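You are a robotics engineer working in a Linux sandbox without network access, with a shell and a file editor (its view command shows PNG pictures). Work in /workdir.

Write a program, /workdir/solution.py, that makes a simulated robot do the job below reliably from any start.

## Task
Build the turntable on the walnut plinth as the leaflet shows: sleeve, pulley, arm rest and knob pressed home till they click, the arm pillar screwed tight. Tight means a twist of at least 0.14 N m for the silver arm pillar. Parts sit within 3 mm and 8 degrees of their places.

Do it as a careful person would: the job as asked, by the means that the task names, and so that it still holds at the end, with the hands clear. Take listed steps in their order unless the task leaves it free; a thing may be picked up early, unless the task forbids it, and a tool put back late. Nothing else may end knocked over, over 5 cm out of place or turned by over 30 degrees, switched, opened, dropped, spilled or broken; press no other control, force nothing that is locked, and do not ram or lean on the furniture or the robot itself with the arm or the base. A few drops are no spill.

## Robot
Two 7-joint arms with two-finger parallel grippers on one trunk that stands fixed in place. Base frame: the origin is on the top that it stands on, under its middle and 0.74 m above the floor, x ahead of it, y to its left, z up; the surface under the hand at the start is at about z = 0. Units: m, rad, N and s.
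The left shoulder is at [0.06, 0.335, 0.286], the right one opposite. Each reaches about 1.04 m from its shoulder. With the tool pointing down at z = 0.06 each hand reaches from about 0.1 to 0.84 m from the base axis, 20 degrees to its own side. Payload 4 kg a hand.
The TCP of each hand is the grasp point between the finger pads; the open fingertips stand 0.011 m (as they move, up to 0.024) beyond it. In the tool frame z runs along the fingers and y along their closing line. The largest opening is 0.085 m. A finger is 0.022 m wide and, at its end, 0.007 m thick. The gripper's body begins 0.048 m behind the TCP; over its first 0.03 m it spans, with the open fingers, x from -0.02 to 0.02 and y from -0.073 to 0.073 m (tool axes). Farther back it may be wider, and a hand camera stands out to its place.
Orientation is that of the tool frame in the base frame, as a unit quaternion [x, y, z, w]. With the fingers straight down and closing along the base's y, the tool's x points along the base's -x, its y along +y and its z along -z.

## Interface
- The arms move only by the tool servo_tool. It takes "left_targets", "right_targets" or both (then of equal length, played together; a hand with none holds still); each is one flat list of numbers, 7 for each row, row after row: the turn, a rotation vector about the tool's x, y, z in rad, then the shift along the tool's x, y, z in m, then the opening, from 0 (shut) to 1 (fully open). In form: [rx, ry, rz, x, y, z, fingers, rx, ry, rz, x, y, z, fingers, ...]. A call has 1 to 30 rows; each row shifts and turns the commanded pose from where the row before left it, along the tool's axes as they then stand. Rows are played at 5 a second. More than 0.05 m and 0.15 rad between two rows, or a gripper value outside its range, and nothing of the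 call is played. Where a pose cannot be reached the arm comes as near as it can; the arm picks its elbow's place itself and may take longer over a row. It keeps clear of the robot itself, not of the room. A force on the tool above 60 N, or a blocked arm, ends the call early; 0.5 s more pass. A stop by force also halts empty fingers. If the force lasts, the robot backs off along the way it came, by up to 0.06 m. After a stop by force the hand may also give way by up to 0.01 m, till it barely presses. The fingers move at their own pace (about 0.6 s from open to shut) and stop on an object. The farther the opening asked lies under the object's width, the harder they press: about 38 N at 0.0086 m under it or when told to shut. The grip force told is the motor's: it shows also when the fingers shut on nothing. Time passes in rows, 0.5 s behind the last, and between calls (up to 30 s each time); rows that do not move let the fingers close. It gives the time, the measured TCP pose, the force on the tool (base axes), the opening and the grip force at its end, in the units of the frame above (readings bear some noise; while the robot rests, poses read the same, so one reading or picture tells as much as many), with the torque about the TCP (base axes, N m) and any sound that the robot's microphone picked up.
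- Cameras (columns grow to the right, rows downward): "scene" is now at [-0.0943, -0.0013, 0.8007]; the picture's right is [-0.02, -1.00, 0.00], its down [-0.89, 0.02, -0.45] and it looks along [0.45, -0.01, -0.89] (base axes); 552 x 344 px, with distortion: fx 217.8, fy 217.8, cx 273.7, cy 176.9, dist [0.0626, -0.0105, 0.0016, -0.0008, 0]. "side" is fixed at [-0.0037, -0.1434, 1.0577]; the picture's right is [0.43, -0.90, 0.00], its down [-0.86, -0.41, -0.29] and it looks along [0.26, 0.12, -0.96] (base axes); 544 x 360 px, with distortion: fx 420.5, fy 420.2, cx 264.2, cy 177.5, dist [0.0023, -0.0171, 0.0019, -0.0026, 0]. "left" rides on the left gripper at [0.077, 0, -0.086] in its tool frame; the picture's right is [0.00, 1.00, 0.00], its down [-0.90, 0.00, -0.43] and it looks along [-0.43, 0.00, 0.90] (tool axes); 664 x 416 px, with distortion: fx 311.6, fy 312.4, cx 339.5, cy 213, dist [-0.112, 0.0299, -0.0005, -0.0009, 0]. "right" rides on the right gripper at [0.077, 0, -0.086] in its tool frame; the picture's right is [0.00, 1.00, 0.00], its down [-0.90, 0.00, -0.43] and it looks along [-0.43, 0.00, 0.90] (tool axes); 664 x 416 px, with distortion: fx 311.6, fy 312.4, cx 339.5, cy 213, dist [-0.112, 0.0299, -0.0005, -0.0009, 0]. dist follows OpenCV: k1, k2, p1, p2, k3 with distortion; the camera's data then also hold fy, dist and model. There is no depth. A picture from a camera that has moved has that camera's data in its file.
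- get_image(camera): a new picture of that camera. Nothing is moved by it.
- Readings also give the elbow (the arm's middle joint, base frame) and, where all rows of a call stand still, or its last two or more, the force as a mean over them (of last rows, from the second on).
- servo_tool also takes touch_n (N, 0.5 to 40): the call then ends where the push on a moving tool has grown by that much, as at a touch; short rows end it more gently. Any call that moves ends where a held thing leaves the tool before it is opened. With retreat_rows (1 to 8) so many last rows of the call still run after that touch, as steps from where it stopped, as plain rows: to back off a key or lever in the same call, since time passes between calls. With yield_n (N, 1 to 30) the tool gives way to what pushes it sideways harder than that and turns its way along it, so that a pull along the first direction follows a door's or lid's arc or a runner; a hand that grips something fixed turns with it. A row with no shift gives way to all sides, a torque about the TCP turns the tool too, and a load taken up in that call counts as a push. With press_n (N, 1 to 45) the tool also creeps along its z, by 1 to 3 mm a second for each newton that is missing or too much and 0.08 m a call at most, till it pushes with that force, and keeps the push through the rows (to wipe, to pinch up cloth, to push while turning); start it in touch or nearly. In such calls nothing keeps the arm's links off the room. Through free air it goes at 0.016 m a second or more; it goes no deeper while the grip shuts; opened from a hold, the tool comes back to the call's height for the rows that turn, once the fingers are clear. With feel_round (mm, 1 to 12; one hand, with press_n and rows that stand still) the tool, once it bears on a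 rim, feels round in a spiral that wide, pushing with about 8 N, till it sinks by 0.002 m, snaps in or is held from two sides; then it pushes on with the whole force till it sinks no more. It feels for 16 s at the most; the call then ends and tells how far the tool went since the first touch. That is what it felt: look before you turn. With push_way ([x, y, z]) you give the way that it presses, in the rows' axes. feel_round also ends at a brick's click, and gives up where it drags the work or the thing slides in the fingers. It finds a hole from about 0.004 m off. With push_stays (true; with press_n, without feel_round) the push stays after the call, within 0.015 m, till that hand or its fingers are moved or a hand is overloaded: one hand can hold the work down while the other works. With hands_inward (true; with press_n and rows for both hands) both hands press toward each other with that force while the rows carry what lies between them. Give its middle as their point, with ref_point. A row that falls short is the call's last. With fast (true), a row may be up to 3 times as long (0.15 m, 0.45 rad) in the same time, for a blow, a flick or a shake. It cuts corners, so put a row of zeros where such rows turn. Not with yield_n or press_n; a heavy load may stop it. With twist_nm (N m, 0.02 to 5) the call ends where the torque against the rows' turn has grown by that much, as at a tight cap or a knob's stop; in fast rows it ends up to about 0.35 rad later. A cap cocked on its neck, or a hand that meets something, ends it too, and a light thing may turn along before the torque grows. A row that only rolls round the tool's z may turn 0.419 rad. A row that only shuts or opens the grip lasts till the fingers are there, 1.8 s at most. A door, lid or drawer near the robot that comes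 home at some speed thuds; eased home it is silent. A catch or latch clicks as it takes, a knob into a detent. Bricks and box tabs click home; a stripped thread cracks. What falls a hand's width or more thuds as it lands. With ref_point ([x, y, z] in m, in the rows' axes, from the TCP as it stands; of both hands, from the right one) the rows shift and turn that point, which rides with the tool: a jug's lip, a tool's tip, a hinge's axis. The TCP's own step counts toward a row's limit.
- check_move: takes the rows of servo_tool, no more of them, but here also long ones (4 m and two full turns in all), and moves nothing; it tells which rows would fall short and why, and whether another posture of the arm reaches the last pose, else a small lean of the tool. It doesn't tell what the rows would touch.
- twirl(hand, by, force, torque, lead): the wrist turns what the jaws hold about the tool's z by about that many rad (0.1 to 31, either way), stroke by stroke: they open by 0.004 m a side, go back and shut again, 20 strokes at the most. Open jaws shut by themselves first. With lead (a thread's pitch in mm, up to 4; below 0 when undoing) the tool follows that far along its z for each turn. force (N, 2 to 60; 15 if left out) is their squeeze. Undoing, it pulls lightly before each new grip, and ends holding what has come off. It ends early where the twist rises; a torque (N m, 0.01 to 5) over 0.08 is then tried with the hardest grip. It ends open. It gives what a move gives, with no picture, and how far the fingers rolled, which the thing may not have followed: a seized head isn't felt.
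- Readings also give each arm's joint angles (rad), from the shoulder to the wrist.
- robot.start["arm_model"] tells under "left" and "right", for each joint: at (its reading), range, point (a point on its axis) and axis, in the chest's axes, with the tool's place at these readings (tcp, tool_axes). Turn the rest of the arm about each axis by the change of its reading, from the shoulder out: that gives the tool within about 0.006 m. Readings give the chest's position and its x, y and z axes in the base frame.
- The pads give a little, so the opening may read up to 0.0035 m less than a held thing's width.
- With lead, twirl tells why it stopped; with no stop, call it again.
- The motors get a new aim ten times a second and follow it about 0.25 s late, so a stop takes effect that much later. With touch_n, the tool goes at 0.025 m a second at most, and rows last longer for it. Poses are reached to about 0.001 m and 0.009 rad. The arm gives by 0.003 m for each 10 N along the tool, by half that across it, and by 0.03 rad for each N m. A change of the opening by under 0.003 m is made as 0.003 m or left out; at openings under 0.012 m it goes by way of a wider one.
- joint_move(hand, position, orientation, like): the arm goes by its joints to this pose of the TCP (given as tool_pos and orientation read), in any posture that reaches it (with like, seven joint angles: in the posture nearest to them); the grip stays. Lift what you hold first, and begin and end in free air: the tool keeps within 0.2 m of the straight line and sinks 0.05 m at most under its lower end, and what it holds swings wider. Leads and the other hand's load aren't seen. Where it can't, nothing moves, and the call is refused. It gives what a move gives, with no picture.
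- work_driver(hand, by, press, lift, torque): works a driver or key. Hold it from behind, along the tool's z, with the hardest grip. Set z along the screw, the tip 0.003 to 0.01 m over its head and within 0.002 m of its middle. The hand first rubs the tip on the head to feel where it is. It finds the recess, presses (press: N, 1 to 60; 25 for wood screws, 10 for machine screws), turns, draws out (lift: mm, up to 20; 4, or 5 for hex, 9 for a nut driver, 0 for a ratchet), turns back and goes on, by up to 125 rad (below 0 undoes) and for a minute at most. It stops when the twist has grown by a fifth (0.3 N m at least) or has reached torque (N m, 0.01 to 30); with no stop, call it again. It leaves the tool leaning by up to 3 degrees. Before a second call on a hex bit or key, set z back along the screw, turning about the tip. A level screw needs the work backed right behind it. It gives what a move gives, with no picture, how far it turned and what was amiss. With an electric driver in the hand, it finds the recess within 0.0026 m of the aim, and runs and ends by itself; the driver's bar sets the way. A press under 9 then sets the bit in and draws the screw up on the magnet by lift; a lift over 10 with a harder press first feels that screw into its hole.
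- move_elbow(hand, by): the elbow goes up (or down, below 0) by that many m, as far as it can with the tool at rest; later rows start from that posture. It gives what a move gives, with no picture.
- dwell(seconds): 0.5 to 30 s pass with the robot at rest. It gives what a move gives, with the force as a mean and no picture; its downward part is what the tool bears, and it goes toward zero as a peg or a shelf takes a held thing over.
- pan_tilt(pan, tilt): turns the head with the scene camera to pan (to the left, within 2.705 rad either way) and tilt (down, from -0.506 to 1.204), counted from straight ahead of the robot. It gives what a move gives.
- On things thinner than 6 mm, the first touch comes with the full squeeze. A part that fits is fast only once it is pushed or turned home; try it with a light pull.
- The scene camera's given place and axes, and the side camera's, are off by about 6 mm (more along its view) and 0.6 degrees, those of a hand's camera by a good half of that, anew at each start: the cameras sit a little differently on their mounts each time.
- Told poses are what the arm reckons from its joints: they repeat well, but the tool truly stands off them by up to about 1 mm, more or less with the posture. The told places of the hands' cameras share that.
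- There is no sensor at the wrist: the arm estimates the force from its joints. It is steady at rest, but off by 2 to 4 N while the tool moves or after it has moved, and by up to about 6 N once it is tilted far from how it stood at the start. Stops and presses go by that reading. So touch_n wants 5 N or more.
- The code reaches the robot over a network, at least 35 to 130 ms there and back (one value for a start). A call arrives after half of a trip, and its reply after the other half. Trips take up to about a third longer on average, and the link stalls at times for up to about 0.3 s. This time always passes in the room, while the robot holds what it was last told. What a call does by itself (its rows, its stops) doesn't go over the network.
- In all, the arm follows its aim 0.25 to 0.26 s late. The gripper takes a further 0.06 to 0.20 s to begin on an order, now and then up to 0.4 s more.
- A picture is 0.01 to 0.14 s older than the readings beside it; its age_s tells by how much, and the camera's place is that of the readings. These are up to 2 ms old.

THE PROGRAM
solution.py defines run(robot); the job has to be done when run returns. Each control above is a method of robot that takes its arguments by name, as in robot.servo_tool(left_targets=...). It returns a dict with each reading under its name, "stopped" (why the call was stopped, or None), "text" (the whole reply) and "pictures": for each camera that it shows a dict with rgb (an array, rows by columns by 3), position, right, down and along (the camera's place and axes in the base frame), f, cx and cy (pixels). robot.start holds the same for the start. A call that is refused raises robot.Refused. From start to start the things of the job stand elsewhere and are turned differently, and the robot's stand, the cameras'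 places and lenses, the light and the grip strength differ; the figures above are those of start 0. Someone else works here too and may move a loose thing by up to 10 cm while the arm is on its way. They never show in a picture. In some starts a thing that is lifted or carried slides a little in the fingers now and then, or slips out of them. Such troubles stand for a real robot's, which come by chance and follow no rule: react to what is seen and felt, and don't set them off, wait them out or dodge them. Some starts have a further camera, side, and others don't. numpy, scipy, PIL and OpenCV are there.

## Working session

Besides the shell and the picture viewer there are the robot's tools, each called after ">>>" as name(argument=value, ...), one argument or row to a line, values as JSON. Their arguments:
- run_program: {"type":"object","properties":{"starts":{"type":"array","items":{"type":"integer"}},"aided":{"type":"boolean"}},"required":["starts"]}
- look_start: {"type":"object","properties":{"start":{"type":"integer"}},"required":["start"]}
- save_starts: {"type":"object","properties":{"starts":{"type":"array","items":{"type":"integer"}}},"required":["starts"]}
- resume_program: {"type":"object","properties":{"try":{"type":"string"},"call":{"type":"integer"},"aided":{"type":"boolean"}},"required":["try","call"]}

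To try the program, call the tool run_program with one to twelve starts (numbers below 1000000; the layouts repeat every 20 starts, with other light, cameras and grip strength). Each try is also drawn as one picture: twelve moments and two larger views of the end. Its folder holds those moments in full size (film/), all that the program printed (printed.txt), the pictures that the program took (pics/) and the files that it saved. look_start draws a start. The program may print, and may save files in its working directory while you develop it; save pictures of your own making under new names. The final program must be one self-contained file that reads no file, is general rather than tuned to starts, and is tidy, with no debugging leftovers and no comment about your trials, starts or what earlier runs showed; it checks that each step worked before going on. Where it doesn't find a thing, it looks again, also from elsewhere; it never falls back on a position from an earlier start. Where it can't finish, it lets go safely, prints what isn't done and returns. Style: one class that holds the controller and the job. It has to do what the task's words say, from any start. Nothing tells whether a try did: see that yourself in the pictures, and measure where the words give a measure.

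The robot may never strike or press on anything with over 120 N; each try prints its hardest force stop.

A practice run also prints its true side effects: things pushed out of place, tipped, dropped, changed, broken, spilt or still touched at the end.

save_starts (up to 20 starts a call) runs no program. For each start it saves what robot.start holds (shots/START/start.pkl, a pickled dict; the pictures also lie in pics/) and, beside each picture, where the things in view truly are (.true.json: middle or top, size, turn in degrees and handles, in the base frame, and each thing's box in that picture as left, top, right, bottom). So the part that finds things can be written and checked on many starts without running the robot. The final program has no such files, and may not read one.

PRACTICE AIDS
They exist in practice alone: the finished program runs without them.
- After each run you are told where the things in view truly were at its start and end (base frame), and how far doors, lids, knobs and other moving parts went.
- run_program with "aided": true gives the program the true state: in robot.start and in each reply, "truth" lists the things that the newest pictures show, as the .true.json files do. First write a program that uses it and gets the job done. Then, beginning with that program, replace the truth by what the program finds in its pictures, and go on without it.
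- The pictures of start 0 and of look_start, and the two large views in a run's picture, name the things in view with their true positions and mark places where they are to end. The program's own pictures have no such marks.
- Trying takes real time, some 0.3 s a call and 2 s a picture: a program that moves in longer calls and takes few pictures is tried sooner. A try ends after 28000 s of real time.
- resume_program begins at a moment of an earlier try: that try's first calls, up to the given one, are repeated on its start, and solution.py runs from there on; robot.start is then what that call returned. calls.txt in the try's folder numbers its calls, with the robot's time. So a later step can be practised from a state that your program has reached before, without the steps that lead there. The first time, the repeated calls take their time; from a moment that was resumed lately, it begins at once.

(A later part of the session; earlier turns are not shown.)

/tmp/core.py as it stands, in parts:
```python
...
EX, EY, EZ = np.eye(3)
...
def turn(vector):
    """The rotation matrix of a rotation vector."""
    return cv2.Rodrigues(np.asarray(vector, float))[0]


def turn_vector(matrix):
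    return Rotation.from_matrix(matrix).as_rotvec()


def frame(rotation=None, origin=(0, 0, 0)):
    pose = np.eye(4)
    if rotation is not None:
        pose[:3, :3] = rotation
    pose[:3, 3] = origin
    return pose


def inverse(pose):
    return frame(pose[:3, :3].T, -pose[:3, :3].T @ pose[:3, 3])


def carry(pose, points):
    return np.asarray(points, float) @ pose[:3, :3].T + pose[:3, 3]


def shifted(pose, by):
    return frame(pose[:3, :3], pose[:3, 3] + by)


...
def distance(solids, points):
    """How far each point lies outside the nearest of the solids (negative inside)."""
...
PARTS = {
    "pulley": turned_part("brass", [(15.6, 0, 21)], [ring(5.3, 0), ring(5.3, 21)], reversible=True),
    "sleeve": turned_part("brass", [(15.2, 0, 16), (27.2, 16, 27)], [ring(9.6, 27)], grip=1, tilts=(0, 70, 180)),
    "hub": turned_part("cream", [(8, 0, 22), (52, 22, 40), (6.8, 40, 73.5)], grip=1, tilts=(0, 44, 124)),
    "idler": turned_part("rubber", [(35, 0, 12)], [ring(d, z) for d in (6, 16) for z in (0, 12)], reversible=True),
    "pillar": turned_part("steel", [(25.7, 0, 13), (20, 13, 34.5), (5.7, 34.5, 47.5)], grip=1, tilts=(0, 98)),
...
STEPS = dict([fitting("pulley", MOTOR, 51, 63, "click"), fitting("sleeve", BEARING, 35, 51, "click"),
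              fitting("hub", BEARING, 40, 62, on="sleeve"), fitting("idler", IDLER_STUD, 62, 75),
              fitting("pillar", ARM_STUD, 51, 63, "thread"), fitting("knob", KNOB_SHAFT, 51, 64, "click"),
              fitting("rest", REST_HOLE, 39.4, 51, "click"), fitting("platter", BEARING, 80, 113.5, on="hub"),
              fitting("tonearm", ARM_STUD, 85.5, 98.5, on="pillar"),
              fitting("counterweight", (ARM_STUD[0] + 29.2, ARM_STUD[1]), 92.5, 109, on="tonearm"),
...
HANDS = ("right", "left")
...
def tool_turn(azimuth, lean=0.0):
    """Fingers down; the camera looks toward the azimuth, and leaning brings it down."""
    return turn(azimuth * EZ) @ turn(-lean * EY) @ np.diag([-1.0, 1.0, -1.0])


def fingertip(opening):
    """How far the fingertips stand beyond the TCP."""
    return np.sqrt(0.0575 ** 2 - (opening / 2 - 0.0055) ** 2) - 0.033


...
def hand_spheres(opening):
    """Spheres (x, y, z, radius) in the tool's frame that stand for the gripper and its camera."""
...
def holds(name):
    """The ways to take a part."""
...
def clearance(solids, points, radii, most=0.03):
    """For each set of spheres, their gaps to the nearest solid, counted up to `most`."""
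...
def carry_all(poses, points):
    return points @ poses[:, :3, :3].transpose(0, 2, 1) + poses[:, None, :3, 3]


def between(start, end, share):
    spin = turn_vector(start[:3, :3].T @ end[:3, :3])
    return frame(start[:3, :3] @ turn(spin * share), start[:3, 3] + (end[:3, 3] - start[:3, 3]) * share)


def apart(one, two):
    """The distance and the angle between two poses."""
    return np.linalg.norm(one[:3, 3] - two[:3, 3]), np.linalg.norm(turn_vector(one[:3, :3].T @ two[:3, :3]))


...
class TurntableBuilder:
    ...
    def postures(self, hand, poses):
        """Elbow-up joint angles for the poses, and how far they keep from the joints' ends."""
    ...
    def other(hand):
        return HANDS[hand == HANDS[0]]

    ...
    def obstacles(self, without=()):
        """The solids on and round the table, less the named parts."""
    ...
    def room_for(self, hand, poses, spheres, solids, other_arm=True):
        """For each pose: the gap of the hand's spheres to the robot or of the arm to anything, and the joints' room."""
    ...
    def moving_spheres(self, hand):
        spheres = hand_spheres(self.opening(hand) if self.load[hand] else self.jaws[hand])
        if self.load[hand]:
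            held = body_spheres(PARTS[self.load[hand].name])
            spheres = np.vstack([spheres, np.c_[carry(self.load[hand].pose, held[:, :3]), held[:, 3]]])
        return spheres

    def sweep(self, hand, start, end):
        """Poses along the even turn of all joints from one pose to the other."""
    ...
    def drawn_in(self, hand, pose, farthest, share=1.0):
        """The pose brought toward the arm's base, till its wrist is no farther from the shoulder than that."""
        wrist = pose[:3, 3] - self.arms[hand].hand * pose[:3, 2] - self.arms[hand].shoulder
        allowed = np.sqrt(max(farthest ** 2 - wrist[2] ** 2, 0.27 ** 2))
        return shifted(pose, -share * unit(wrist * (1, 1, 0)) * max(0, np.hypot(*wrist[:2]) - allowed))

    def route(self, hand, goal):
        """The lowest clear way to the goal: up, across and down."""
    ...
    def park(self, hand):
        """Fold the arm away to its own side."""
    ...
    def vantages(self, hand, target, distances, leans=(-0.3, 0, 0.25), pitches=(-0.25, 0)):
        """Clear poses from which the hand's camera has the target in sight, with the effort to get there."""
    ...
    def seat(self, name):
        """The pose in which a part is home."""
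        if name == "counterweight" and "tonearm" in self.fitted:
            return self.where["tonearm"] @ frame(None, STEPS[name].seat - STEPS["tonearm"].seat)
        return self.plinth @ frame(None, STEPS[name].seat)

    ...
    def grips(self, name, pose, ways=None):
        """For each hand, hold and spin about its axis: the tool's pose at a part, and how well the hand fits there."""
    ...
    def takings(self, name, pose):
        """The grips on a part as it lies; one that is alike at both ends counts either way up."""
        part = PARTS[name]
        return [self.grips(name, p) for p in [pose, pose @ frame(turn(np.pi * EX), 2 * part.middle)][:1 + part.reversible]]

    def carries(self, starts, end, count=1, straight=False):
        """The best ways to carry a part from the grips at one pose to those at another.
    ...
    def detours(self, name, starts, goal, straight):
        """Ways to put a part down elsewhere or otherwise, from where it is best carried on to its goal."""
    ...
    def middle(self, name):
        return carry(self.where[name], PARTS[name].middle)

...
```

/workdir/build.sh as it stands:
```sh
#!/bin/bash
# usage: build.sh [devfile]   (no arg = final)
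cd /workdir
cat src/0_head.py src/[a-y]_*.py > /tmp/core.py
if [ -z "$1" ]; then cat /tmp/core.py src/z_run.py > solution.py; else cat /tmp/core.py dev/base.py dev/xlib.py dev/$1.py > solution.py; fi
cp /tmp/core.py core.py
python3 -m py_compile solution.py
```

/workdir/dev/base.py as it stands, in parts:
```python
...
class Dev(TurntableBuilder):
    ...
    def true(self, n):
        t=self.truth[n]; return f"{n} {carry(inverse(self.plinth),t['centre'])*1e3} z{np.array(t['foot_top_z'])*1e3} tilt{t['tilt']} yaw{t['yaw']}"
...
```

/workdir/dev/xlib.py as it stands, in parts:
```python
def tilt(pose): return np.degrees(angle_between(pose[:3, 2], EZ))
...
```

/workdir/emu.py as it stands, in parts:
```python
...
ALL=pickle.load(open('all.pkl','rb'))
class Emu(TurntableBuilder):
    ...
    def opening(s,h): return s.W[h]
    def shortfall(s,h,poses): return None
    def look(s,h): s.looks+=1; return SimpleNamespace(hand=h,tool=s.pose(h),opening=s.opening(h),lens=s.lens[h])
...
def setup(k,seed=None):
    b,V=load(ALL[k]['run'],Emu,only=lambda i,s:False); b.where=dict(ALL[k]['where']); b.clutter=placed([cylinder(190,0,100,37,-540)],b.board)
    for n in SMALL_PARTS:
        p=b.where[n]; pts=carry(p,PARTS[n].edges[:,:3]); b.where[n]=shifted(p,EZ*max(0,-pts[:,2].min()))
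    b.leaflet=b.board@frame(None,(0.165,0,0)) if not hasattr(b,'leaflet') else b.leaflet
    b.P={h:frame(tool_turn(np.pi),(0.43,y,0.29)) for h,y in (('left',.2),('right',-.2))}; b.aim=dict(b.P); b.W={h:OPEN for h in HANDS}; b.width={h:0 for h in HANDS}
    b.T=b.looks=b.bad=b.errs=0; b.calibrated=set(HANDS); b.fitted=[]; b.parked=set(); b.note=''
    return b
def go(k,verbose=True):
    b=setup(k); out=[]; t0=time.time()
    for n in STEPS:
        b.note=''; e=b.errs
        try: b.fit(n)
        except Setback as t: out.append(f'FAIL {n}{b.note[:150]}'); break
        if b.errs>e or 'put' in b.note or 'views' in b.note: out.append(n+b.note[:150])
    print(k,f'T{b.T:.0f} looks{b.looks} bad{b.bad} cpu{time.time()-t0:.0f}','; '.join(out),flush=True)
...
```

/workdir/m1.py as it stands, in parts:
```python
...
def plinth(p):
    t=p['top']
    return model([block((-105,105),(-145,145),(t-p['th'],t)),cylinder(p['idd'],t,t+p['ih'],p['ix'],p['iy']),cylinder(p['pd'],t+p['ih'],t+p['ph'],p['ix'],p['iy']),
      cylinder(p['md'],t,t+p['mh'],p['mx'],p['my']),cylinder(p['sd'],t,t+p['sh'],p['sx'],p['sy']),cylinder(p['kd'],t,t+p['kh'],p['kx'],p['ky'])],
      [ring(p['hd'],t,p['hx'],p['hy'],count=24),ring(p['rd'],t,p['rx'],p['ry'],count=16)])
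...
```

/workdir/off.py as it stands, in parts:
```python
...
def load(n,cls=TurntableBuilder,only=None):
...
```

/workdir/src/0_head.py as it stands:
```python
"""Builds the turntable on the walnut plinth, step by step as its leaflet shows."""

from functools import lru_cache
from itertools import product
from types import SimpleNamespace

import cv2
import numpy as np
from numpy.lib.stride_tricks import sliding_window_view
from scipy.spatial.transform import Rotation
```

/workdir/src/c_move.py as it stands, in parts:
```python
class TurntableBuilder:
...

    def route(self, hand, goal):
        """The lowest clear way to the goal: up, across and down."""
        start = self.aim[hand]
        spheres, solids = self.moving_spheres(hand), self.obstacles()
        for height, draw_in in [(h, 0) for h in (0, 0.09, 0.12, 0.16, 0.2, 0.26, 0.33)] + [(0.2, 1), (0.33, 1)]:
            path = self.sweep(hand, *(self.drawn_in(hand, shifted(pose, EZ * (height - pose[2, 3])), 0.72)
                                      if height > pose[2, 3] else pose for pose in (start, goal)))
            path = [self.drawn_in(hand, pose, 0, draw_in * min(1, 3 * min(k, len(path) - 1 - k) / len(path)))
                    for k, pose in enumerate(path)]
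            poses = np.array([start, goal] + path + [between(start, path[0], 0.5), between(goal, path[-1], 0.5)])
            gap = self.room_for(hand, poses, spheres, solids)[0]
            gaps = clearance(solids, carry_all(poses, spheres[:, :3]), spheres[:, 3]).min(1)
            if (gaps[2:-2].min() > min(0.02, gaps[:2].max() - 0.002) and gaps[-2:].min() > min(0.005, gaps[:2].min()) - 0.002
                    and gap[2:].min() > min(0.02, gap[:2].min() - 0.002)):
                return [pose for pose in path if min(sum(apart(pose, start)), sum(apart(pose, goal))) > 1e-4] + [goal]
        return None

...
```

```bash
cd /workdir; tail -3 e0.txt; cat > t9.py <<'E'
from emu import *
for s in (0,1,2,11):
    b,V=load((20,s),only=lambda i,s:False); t=b.truth['leaflet']
    print(s,(carry(inverse(b.leaflet),t['centre'])*1e3).round(1),t['yaw'],np.degrees(turn_vector(b.leaflet[:3,:3])[2]).round(1),t.get('size'))
for k in range(20):
    b=setup(k); t=ALL[k]['truth'].get('leaflet')
    print(k,t and ((carry(inverse(b.leaflet),t['centre'])*1e3).round(1),(carry(inverse(b.board),t['centre'])*1e3).round(1),round(t['yaw']-np.degrees(turn_vector(b.board[:3,:3])[2]),1)), (b.plinth[:2,3]*1e3).round(), np.degrees(turn_vector(b.board[:3,:3])[2]).round(1))
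E
python3 t9.py
```

```text
8 T462 looks79 bad0 cpu61 pulley l8.5 put l6.0; FAIL weight !no hand can bring the weight to its plac !no hand can bring the weight to its plac !no hand can bring the weight to its plac !no hand can bring the 
10 T365 looks74 bad0 cpu22 pulley r9.0 put r5.2; sleeve l7.1 put l2.8; knob l7.4 put r4.8
12 T321 looks68 bad0 cpu16 rest l8.9 put r5.8 r1.1
0 [ 96.1  -0.6 133. ] -92.0 -2.5 [0.42, 0.193, 0.265]
1 [ 98.5  -1.7 133. ] -91.0 -0.6 [0.42, 0.193, 0.265]
2 [ 96.9  -1.3 133. ] -90.0 -0.2 [0.42, 0.193, 0.265]
11 [ 95.9   1.3 133. ] -92.0 -1.6 [0.42, 0.193, 0.265]
0 (array([ 93.5,   0.5, 133. ]), array([266.4,   2.6, 133. ]), np.float64(-92.8)) [347.  81.] 0.8
1 (array([ 94.9,   4.7, 133. ]), array([246.9,  12.9, 133. ]), np.float64(-91.0)) [297. -20.] -0.0
2 (array([ 94. ,  -4.6, 133. ]), array([243. , -10.6, 133. ]), np.float64(-89.9)) [347. 230.] -0.1
3 (array([ 95. ,   6.5, 133. ]), array([253.1,  31.4, 133. ]), np.float64(-92.9)) [347.  80.] -0.1
4 (array([ 92.1,   7.9, 133. ]), array([261.9,  -1.6, 133. ]), np.float64(-88.9)) [347.  30.] -0.1
5 (array([ 94.6,   3.7, 133. ]), array([258.1,   7.5, 133. ]), np.float64(-86.0)) [347.  31.] -0.0
6 (array([ 93.3,   2.9, 133. ]), array([260.4,  16. , 133. ]), np.float64(-91.0)) [347. 130.] -0.0
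7 (array([ 90.4,   5.6, 133. ]), array([257.9, -10.3, 133. ]), np.float64(-91.8)) [356.  36.] 1.8
8 (array([ 93. ,   3.6, 133. ]), array([247.8,  14.2, 133. ]), np.float64(-91.0)) [347.  80.] 0.0
9 (array([ 91.2,  -0.1, 133. ]), array([252.1,   8.4, 133. ]), np.float64(-89.9)) [348. -20.] -0.1
10 (array([ 94.1,   9.3, 133. ]), array([270.1,   9.5, 133. ]), np.float64(-89.9)) [347.  80.] -0.1
11 (array([ 92.2,   4.8, 133. ]), array([262.1,  12.4, 133. ]), np.float64(-92.0)) [298. -19.] -0.0
12 (array([ 93.3,  -0.6, 133. ]), array([257.2,  -8.8, 133. ]), np.float64(-91.9)) [347.  30.] -0.1
13 (array([122.7,  -4.8, 133. ]), array([256.9,  22. , 133. ]), np.float64(-88.9)) [347.  30.] -0.1
14 (array([ 95.1,   2. , 133. ]), array([259.3,  24.6, 133. ]), np.float64(-93.0)) [347. -70.] -0.0
15 (array([ 92.3,   5. , 133. ]), array([250.7,   7.1, 133. ]), np.float64(-90.9)) [347. -71.] -0.1
16 (array([ 93.7,   3.8, 133. ]), array([251.5, -16.4, 133. ]), np.float64(-86.9)) [ 347. -270.] -0.1
17 (array([ 92.3,  -6.2, 133. ]), array([259.7,  -9.4, 133. ]), np.float64(-86.8)) [347.  30.] -0.2
18 (array([ 93.1,   2.7, 133. ]), array([269. , -15.1, 133. ]), np.float64(-89.9)) [347. 130.] -0.1
19 (array([ 92.9,  11.9, 133. ]), array([262.7,   0.1, 133. ]), np.float64(-89.9)) [347. 130.] -0.1
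```

```bash
cd /workdir; python3 - <<'E'
s=open('emu.py').read()
s=s.replace("    b.leaflet=b.board@frame(None,(0.165,0,0)) if not hasattr(b,'leaflet') else b.leaflet\n","    t=ALL[k]['truth']['leaflet']; R=turn(np.radians(t['yaw']+90)*EZ); b.leaflet=frame(R,np.array(t['centre'])-R@(0.0965,0,0.133))\n")
open('emu.py','w').write(s)
E
cat e0.txt | tail -3; cat > t9.py <<'E'
from emu import *
def explain(b,n):
    part=PARTS[n]; print(n,'at',(carry(inverse(b.board),b.middle(n))*1e3).round(),'base',(b.middle(n)*1e3).round(),'tilt',round(tilt(b.where[n])),'axis',b.where[n][:3,2].round(2),'leaflet',(carry(inverse(b.leaflet),b.middle(n))*1e3).round())
    for g in b.takings(n,b.where[n]): print('  grips',np.isfinite(g.merit).sum((1,2)))
    S=b.obstacles([n])[1:]; d=[distance([s],b.middle(n)) for s in S]
    for j in np.argsort(d)[:3]: print('  near',round(d[j]*1e3),(S[j].half*2e3).round())
if __name__=='__main__':
  for k,n in ((13,'pulley'),(19,'pulley'),(8,'weight'),(11,'rest'),(17,'pulley')):
    b=setup(k)
    for m in STEPS:
        if m==n: break
        b.where[m]=b.seat(m)
    print(k); explain(b,n)
E
python3 t9.py
```

```text
10 T365 looks74 bad0 cpu22 pulley r9.0 put r5.2; sleeve l7.1 put l2.8; knob l7.4 put r4.8
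12 T321 looks68 bad0 cpu16 rest l8.9 put r5.8 r1.1
14 T359 looks74 bad0 cpu22 sleeve r7.1 put r2.9; pillar r5.0 put r2.3; rest r8.9 put r5.1 r1.5
13
pulley at [-177. -308.    8.] base [ 169. -277.    8.] tilt 90 axis [0.72 0.7  0.  ] leaflet [-344. -322.    8.]
  grips [ 4 28]
  grips [ 4 28]
  near 25 [280. 840.   9.]
  near 69 [32. 32. 17.]
  near 79 [ 8.  3. 11.]
19
pulley at [ 142. -142.    8.] base [489. -12.   8.] tilt 90 axis [ 0.73 -0.69  0.  ] leaflet [ -25. -142.    8.]
  grips [0 0]
  grips [0 0]
  near 14 [280. 840.   9.]
  near 25 [193. 420.   5.]
  near 25 [  2. 420. 301.]
8
weight at [ 297. -248.    8.] base [ 644. -168.    8.] tilt 0 axis [-0.  0.  1.] leaflet [ 150. -261.    8.]
  grips [175   9]
  near 51 [ 83. 420. 190.]
  near 51 [193. 420.   5.]
  near 100 [ 65. 340.  80.]
11
rest at [ 114. -386.   17.] base [ 412. -405.   17.] tilt 90 axis [-0.34 -0.94  0.  ] leaflet [ -38. -403.   17.]
  grips [78 20]
  near 8 [280. 840.   9.]
  near 58 [26. 26. 24.]
  near 77 [190. 190. 100.]
17
pulley at [  54. -436.   12.] base [ 400. -406.   12.] tilt 10 axis [-0.03  0.17  0.99] leaflet [-133. -414.   12.]
  grips [2 9]
  grips [2 9]
  near 10 [190. 190. 100.]
  near 16 [280. 840.   9.]
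  near 38 [35. 35. 12.]
```

```bash
cd /workdir; tail -2 e0.txt; cat > t10.py <<'E'
from t9 import *
def why(b,n):
    part=PARTS[n]; W=holds(n); res=[]
    for pose in [b.where[n],b.where[n]@frame(turn(np.pi*EX),2*part.middle)][:1+part.reversible]:
        spins=np.array([pose@frame(turn(s*EZ)) for s in W.spins]); T=(spins[None]@W.tools[:,None]).reshape(-1,4,4); wd=np.repeat(W.widths,len(spins))
        for w in np.unique(wd):
            U=T[(wd==w)&(T[:,2,2]<-0.3)&(abs(T[:,2,1])<0.45)]
            if not len(U): continue
            shut=hand_spheres(w); sp=np.vstack([hand_spheres(w+0.004),shut[shut[:,2]==shut[:,2].max()]]); need=0.001+0.06*(fingertip(w)-sp[:,2]); S=b.obstacles([n])
            gaps=clearance(S,carry_all(U,sp[:,:3]),sp[:,3],0.05)-need
            for h in HANDS:
                gap,room=b.room_for(h,U,shut[shut[:,3]>0.006],S,False); m=np.minimum(np.minimum(gaps.min(1),gap-0.012),(room-0.06)*0.1); k=m.argmax(); j=gaps[k].argmin()
                Pt=carry(U[k],sp[j,:3]); s=S[int(np.argmin([distance([s],Pt) for s in S]))]
                res.append((m[k],f"{h[0]} w{w*1e3:.0f} short{gaps[k].min()*1e3:.1f} rob{gap[k]*1e3:.0f} room{room[k]:.2f} sph{(sp[j]*1e3).round().astype(int)} solid{(s.half*2e3).round().astype(int)} lean{np.degrees(np.arccos(-U[k,2,2])):.0f} side{U[k,2,1]:.2f}"))
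    for r in sorted(res,reverse=True)[:6]: print('  ',r[1])
if __name__=='__main__':
    b=setup(19); why(b,'pulley')
    for k,n in((13,'pulley'),(8,'weight')):
        b=setup(k)
        for m in STEPS:
            if m==n: break
            b.where[m]=b.seat(m); b.fitted.append(m)
        st,goal=b.takings(n,b.where[n]),b.grips(n,b.seat(n)); P=b.carries(st,goal,3); print(k,len(P),[(p.hand,round(p.merit,1)) for p in P])
        P=b.detours(n,st,goal,False); print(len(P),[(p.hand,round(p.merit,1)) for p in P[:8]])
        for p in P[:3]:
            b.park(b.other(p.hand)); print(b.route(p.hand,shifted(p.pick,0.045*EZ)) is not None)
E
python3 t10.py
```

```text
12 T321 looks68 bad0 cpu16 rest l8.9 put r5.8 r1.1
14 T359 looks74 bad0 cpu22 sleeve r7.1 put r2.9; pillar r5.0 put r2.3; rest r8.9 put r5.1 r1.5
   r w16 short-1.4 rob40 room0.59 sph[-11  17  19   0] solid[  2 420 301] lean10 side0.03
   l w16 short-1.4 rob40 room0.40 sph[ 11 -17  19   0] solid[  2 420 301] lean10 side-0.03
   r w16 short-1.4 rob40 room0.55 sph[ 11 -17  19   0] solid[  2 420 301] lean10 side-0.03
   l w16 short-1.4 rob40 room0.40 sph[ 11 -17  19   0] solid[  2 420 301] lean10 side-0.03
   r w21 short-4.0 rob40 room0.02 sph[ 0 18 24  0] solid[280 840   9] lean13 side-0.00
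   l w21 short-4.0 rob40 room0.43 sph[ 0 18 24  0] solid[280 840   9] lean13 side-0.00
13 0 []
120 [('left', np.float64(-9.6)), ('left', np.float64(-9.6)), ('left', np.float64(-9.7)), ('left', np.float64(-9.7)), ('left', np.float64(-9.7)), ('left', np.float64(-9.7)), ('left', np.float64(-9.7)), ('left', np.float64(-9.7))]
True
True
True
8 6 [('right', np.float64(-3.0)), ('right', np.float64(-3.3)), ('right', np.float64(-3.3)), ('left', np.float64(-5.0)), ('left', np.float64(-5.2)), ('left', np.float64(-5.5))]
40 [('right', np.float64(-5.5)), ('right', np.float64(-5.8)), ('right', np.float64(-6.0)), ('right', np.float64(-6.0)), ('left', np.float64(-7.7)), ('left', np.float64(-8.1)), ('left', np.float64(-8.1)), ('right', np.float64(-8.2))]
True
True
True
```

```bash
cd /workdir; pkill -f emu.py; cat > t11.py <<'E'
from t10 import *
def route_why(s,hand,goal):
    start=s.aim[hand]; spheres,solids=s.moving_spheres(hand),s.obstacles()
    print('   start',(start[:3,3]*1e3).round(),'z',start[:3,2].round(2),s.postures(hand,np.array([start,goal]))[0].round(2).tolist(),'goal',(goal[:3,3]*1e3).round(),goal[:3,2].round(2))
    for height, draw_in in [(h, 0) for h in (0, 0.12, 0.2, 0.33)] + [(0.2, 1)]:
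        path = s.sweep(hand, *(s.drawn_in(hand, shifted(pose, EZ * (height - pose[2, 3])), 0.72) if height > pose[2, 3] else pose for pose in (start, goal)))
        path = [s.drawn_in(hand, pose, 0, draw_in * min(1, 3 * min(k, len(path) - 1 - k) / len(path))) for k, pose in enumerate(path)]
        poses = np.array([start, goal] + path + [between(start, path[0], 0.5), between(goal, path[-1], 0.5)])
        gap = s.room_for(hand, poses, spheres, solids)[0]; gaps = clearance(solids, carry_all(poses, spheres[:, :3]), spheres[:, 3]).min(1)
        print('   ',height,draw_in,'ends',(gaps[:2]*1e3).round(),'mid',(gaps[2:-2].min()*1e3).round(),gaps[2:-2].argmin(),len(path),'half',(gaps[-2:]*1e3).round(),'| rob',(gap[:2]*1e3).round(),(gap[2:].min()*1e3).round(),gap[2:].argmin())
_r=Emu.route
def route(s,h,g):
    r=_r(s,h,g)
    if r is None and s.load[h] and s.load[h].name not in s.__dict__.setdefault('told',set()): s.told.add(s.load[h].name); print('  noway',s.load[h].name,h); route_why(s,h,g)
    return r
Emu.route=route
for k in map(int,sys.argv[1:]): go(k)
E
export OMP_NUM_THREADS=1 OPENBLAS_NUM_THREADS=1; (timeout 200 python3 t11.py 16 > e0.txt 2>&1 &);  timeout 300 python3 t11.py 2 5 11 13 8; cat e0.txt
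```

```text
  noway adapter left
   start [ 112. -240.   66.] z [-0.22 -0.13 -0.97] [[1.34, 0.82, -0.0, 1.47, -0.35, 0.8, -1.63], [0.03, 0.31, -0.0, 2.02, -0.22, 1.01, -0.68]] goal [359. 261. 172.] [-0.18 -0.18 -0.97]
    0 0 ends [30. 30.] mid 18.0 12 17 half [30. 30.] | rob [25. 40.] 25.0 0
    0.12 0 ends [30. 30.] mid 30.0 0 17 half [30. 30.] | rob [25. 40.] 9.0 0
    0.2 0 ends [30. 30.] mid 30.0 0 17 half [30. 30.] | rob [25. 40.] 9.0 0
    0.33 0 ends [30. 30.] mid 30.0 0 17 half [30. 30.] | rob [25. 40.] 9.0 17
    0.2 1 ends [30. 30.] mid 30.0 0 17 half [30. 30.] | rob [25. 40.] 9.0 0
2 T355 looks68 bad0 cpu22 sleeve l7.8 put r3.2; adapter l5.6 !the left hand finds no way with the adap
  noway idler left
   start [ 163. -433.   68.] z [-0.35 -0.35 -0.87] [[1.25, 1.19, -0.0, 0.72, -0.54, 1.05, -1.81], [0.23, 0.54, -0.0, 1.92, -0.63, 0.95, -0.84]] goal [385.  99. 135.] [-0.25 -0.43 -0.87]
    0 0 ends [30. 24.] mid 11.0 16 18 half [30. 24.] | rob [32. 40.] 32.0 0
    0.12 0 ends [30. 24.] mid 12.0 15 17 half [30. 24.] | rob [32. 40.] 29.0 0
    0.2 0 ends [30. 24.] mid 30.0 0 18 half [30. 30.] | rob [32. 40.] 16.0 0
    0.33 0 ends [30. 24.] mid 30.0 0 17 half [30. 30.] | rob [32. 40.] 4.0 17
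    0.2 1 ends [30. 24.] mid 30.0 0 18 half [30. 30.] | rob [32. 40.] 13.0 1
5 T375 looks71 bad0 cpu19 idler l4.1 !the left hand finds no way with the idle !the left hand finds no way with the idle put l2.8; rest l8.7 put r5.8 r1.1
11 T8 looks0 bad0 cpu9 FAIL pulley views0 !no hand can bring the pulley to its plac views0 !no hand can bring the pulley to its plac views0 !no hand can bring the pulley to its plac vi
13 T88 looks16 bad0 cpu14 FAIL pulley !no hand can bring the pulley to its plac !no hand can bring the pulley to its plac !no hand can bring the pulley to its plac !no hand can bring the 
8 T352 looks68 bad0 cpu20 pulley l8.5 put l6.0
16 T568 looks118 bad7 cpu53 FAIL sleeve l18.8 put r16.5 put r16.1 put r16.1 put !no hand can bring the sleeve to its plac r16.1 put r16.1 put r16.1 put r16.1 put !no hand can bring the slee
```

```bash
cd /workdir; python3 - <<'E'
s=open('emu.py').read()
s=s.replace("frame(tool_turn(np.pi),(0.43,y,0.29))","frame(tool_turn(0.0),(0.40,y,0.29))")
open('emu.py','w').write(s)
p='src/c_move.py'; s=open(p).read()
a=s.index('    def route(self'); b=s.index('    def shortfall(')
s=s[:a]+'''    def ways(self, hand, start, goal):
        """Ways from one pose to another: up, across and down, the lowest first; the last ones keep near the arm's base."""
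        level = [(h, h, 0) for h in (0, 0.09, 0.12, 0.16, 0.2, 0.26, 0.33)]
        sloping = [way for h in (0.2, 0.3) for way in ((0.1, h, 0), (h, 0.1, 0), (0, h, 0), (h, 0, 0))]
        for *heights, draw_in in level + sloping + [(0.2, 0.2, 1), (0.33, 0.33, 1)]:
            path = self.sweep(hand, *(self.drawn_in(hand, shifted(pose, EZ * (height - pose[2, 3])), 0.72)
                                      if height > pose[2, 3] else pose for pose, height in zip((start, goal), heights)))
            yield [self.drawn_in(hand, pose, 0, draw_in * min(1, 3 * min(k, len(path) - 1 - k) / len(path)))
                   for k, pose in enumerate(path)]

    def route(self, hand, goal):
        """The first way to the goal that is well clear of everything, else the clearest one that will do, or None."""
        start = self.aim[hand]
        spheres, solids = self.moving_spheres(hand), self.obstacles()
        best, least = None, -0.011
        for path in self.ways(hand, start, goal):
            poses = np.array([start, goal] + path + [between(start, path[0], 0.5), between(goal, path[-1], 0.5)])
            gap = self.room_for(hand, poses, spheres, solids)[0]
            gaps = clearance(solids, carry_all(poses, spheres[:, :3]), spheres[:, 3]).min(1)
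            spare = min(2 * (gaps[2:-2].min() - min(0.02, gaps[:2].max() - 0.002)),
                        4 * (gaps[-2:].min() - min(0.005, gaps[:2].min()) + 0.002),
                        gap[2:].min() - min(0.02, gap[:2].min() - 0.002))
            if spare > least:
                best, least = path, spare
            if spare > 0:
                break
        return best and [pose for pose in best if min(sum(apart(pose, start)), sum(apart(pose, goal))) > 1e-4] + [goal]

'''+s[b:]
open(p,'w').write(s)
E
./build.sh a1
cat > t11.py <<'E'
from t10 import *
def route_why(s,hand,goal):
    start=s.aim[hand]; spheres,solids=s.moving_spheres(hand),s.obstacles()
    print('   start',(start[:3,3]*1e3).round(),'z',start[:3,2].round(2),s.postures(hand,np.array([start,goal]))[0].round(2).tolist(),'goal',(goal[:3,3]*1e3).round(),goal[:3,2].round(2))
    for k,path in enumerate(s.ways(hand,start,goal)):
        if k not in (0,2,4,6,8,15): continue
        poses = np.array([start, goal] + path + [between(start, path[0], 0.5), between(goal, path[-1], 0.5)])
        gap = s.room_for(hand, poses, spheres, solids)[0]; gaps = clearance(solids, carry_all(poses, spheres[:, :3]), spheres[:, 3]).min(1)
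        print('   ',k,'ends',(gaps[:2]*1e3).round(),'mid',(gaps[2:-2].min()*1e3).round(),gaps[2:-2].argmin(),len(path),'half',(gaps[-2:]*1e3).round(),'| rob',(gap[:2]*1e3).round(),(gap[2:].min()*1e3).round(),gap[2:].argmin())
_r=Emu.route
def route(s,h,g):
    r=_r(s,h,g)
    if r is None and s.__dict__.get('told',0)<2: s.told=s.__dict__.get('told',0)+1; print('  noway',s.load[h] and s.load[h].name,h); route_why(s,h,g)
    return r
Emu.route=route
for k in map(int,sys.argv[1:]): go(k)
E
export OMP_NUM_THREADS=1 OPENBLAS_NUM_THREADS=1; (timeout 200 python3 t11.py 13 2 > e0.txt 2>&1 &);  timeout 300 python3 t11.py 5 11 ; cat e0.txt
```

```text
5 T365 looks68 bad0 cpu18 rest l8.7 put r5.8 r1.1
11 T18 looks0 bad0 cpu8 FAIL pulley views0 !no hand can bring the pulley to its plac views0 !no hand can bring the pulley to its plac views0 !no hand can bring the pulley to its plac vi
  noway None right
   start [  25. -598.  200.] z [-0.  0. -1.] [[-1.71, 0.06, 0.0, 2.19, 0.0, 0.9, 0.01], [0.11, 0.84, -0.0, 1.37, 0.01, 0.92, -0.64]] goal [ 626. -267.   71.] [ 0.01 -0.01 -1.  ]
    0 ends [30. 30.] mid -31.0 5 23 half [30. 30.] | rob [40. 40.] 40.0 0
    2 ends [30. 30.] mid -30.0 5 22 half [30. 30.] | rob [40. 40.] 40.0 0
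    4 ends [30. 30.] mid -30.0 5 22 half [30. 30.] | rob [40. 40.] 40.0 0
    6 ends [30. 30.] mid -29.0 5 22 half [30. 30.] | rob [40. 40.] 40.0 0
    8 ends [30. 30.] mid -30.0 5 23 half [30. 30.] | rob [40. 40.] 40.0 0
    15 ends [30. 30.] mid 10.0 3 22 half [30. 30.] | rob [40. 40.] 40.0 0
  noway None right
   start [  25. -598.  200.] z [-0.  0. -1.] [[-1.71, 0.06, 0.0, 2.19, 0.0, 0.9, 0.01], [0.11, 0.84, -0.0, 1.37, 0.01, 0.92, 0.14]] goal [ 626. -267.   71.] [ 0.01 -0.01 -1.  ]
    0 ends [30. 30.] mid -25.0 5 23 half [30. 30.] | rob [40. 40.] 40.0 0
    2 ends [30. 30.] mid -23.0 5 22 half [30. 30.] | rob [40. 40.] 40.0 0
    4 ends [30. 30.] mid -24.0 5 22 half [30. 30.] | rob [40. 40.] 40.0 0
    6 ends [30. 30.] mid -22.0 5 22 half [30. 30.] | rob [40. 40.] 40.0 0
    8 ends [30. 30.] mid -24.0 5 23 half [30. 30.] | rob [40. 40.] 40.0 0
    15 ends [30. 30.] mid 8.0 3 22 half [30. 30.] | rob [40. 40.] 40.0 0
13 T364 looks68 bad0 cpu20 pulley l10.0 put l5.6
```

```bash
cd /workdir; cat > t12.py <<'E'
from t10 import *
b=setup(11); explain(b,'pulley'); why(b,'pulley')
for h in HANDS:
    print(h,len(b.vantages(h,b.middle('pulley'),(0.16,0.2,0.26),(-0.45,-0.2,0,0.25))[0]))
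b=setup(16)
for m in ['pulley']: b.where[m]=b.seat(m); b.fitted.append(m)
n='sleeve'
for i in range(3):
    explain(b,n); st,goal=b.takings(n,b.where[n]),b.grips(n,b.seat(n)); print(len(b.carries(st,goal,3)))
    P=b.detours(n,st,goal,False); print(len(P),[(p.hand,round(p.merit,1),round(tilt(p.end)),round(np.degrees(np.arccos(-p.pick[2,2]))),round(np.degrees(np.arccos(-p.drop[2,2])))) for p in P[:5]], {round(tilt(p.end)) for p in P})
    b.where[n]=P[0].end
print(sorted(set(np.degrees(holds('sleeve').leans).round())))
E
python3 t12.py
```

```text
pulley at [ 154. -121.    8.] base [ 452. -141.    8.] tilt 90 axis [0.16 0.99 0.  ] leaflet [  -7. -137.    8.]
  grips [0 0]
  grips [0 0]
  near 7 [193. 420.   5.]
  near 8 [  2. 420. 301.]
  near 26 [280. 840.   9.]
   r w21 short-1.2 rob40 room0.19 sph[11 10 24  0] solid[  2 420 301] lean23 side0.00
   r w21 short-1.2 rob40 room0.19 sph[-11 -10  24   0] solid[  2 420 301] lean23 side0.00
   l w21 short-1.2 rob40 room0.41 sph[11 10 24  0] solid[  2 420 301] lean23 side0.00
   l w21 short-1.2 rob40 room0.41 sph[-11 -10  24   0] solid[  2 420 301] lean23 side0.00
   r w16 short-6.1 rob40 room0.23 sph[  4 -18  13   5] solid[  2 420 301] lean8 side-0.14
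   l w16 short-6.1 rob40 room0.65 sph[  4 -18  13   5] solid[  2 420 301] lean8 side-0.14
right 0
left 0
sleeve at [-216.   33.    6.] base [ 132. -237.    6.] tilt 180 axis [-0.  0. -1.] leaflet [-368.   75.    6.]
  grips [ 0 15]
  near 64 [280. 840.   9.]
  near 113 [210. 290.  26.]
  near 116 [200. 280.  25.]
0
2 [('left', np.float64(-18.4), 180, 15, 15), ('left', np.float64(-18.8), 180, 15, 15)] {180}
sleeve at [-196.  398.    6.] base [152. 128.   6.] tilt 180 axis [ 0. -0. -1.] leaflet [-328.  438.    6.]
  grips [79 11]
  near 44 [280. 840.   9.]
  near 111 [250. 255. 110.]
  near 119 [21. 23.  9.]
0
4 [('right', np.float64(-16.1), 180, 0, 0), ('right', np.float64(-16.1), 180, 0, 0), ('left', np.float64(-18.7), 180, 15, 15), ('left', np.float64(-19.4), 180, 15, 15)] {180}
sleeve at [-196.  398.    5.] base [152. 128.   5.] tilt 180 axis [ 0. -0. -1.] leaflet [-328.  438.    5.]
  grips [79 11]
  near 44 [280. 840.   9.]
  near 111 [250. 255. 110.]
  near 119 [21. 23.  9.]
0
4 [('right', np.float64(-16.1), 180, 0, 0), ('right', np.float64(-16.1), 180, 0, 0), ('left', np.float64(-18.7), 180, 15, 15), ('left', np.float64(-19.4), 180, 15, 15)] {180}
[np.float64(-165.0), np.float64(-150.0), np.float64(-142.0), np.float64(-135.0), np.float64(-128.0), np.float64(-120.0), np.float64(-110.0), np.float64(-100.0), np.float64(-90.0), np.float64(-80.0), np.float64(-70.0), np.float64(-60.0), np.float64(-52.0), np.float64(-45.0), np.float64(-38.0), np.float64(-30.0), np.float64(-15.0), np.float64(0.0), np.float64(15.0), np.float64(30.0), np.float64(38.0), np.float64(45.0), np.float64(52.0), np.float64(60.0), np.float64(70.0), np.float64(80.0), np.float64(90.0), np.float64(100.0), np.float64(110.0), np.float64(120.0), np.float64(128.0), np.float64(135.0), np.float64(142.0), np.float64(150.0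), np.float64(165.0), np.float64(180.0)]
```

```bash
cd /workdir; python3 - <<'E'
import json,glob,pickle,numpy as np
A=pickle.load(open('all.pkl','rb'))
for k in range(20):
    T={}
    for f in glob.glob(f'shots/{k}/**/*.true.json',recursive=True):
        j=json.load(open(f))
        for t in (j if isinstance(j,list) else j.get('things',[])): T[t['name']]=t
    t=T.get('turntable leaflet'); u=A[k]['truth']['leaflet']
    if k==0: print(t)
    c=t.get('centre') or t.get('middle')
    print(k,(np.array(c)*1e3-np.array(u['centre'])*1e3).round(),t['yaw']-u['yaw'],end=' | ')
    A[k]['truth']['leaflet']=dict(u,centre=c,yaw=t['yaw'])
pickle.dump(A,open('all.pkl','wb'))
E
```

```text
{'name': 'turntable leaflet', 'centre': [0.613, 0.087, 0.133], 'size': [0.42, 0.193, 0.265], 'yaw': -92.0, 'tilt': 0, 'foot_top_z': [0.0, 0.265], 'box': [54, 204, 479, 435]}
0 [0. 0. 0.] 0.0 | 1 [0. 0. 0.] 0.0 | 2 [0. 0. 0.] 0.0 | 3 [0. 0. 0.] 0.0 | 4 [0. 0. 0.] 0.0 | 5 [0. 0. 0.] 0.0 | 6 [0. 0. 0.] 0.0 | 7 [0. 0. 0.] 0.0 | 8 [0. 0. 0.] 0.0 | 9 [0. 0. 0.] 0.0 | 10 [0. 0. 0.] 0.0 | 11 [0. 0. 0.] 0.0 | 12 [0. 0. 0.] 0.0 | 13 [0. 0. 0.] 0.0 | 14 [0. 0. 0.] 0.0 | 15 [0. 0. 0.] 0.0 | 16 [0. 0. 0.] 0.0 | 17 [0. 0. 0.] 0.0 | 18 [0. 0. 0.] 0.0 | 19 [0. 0. 0.] 0.0 | 
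```

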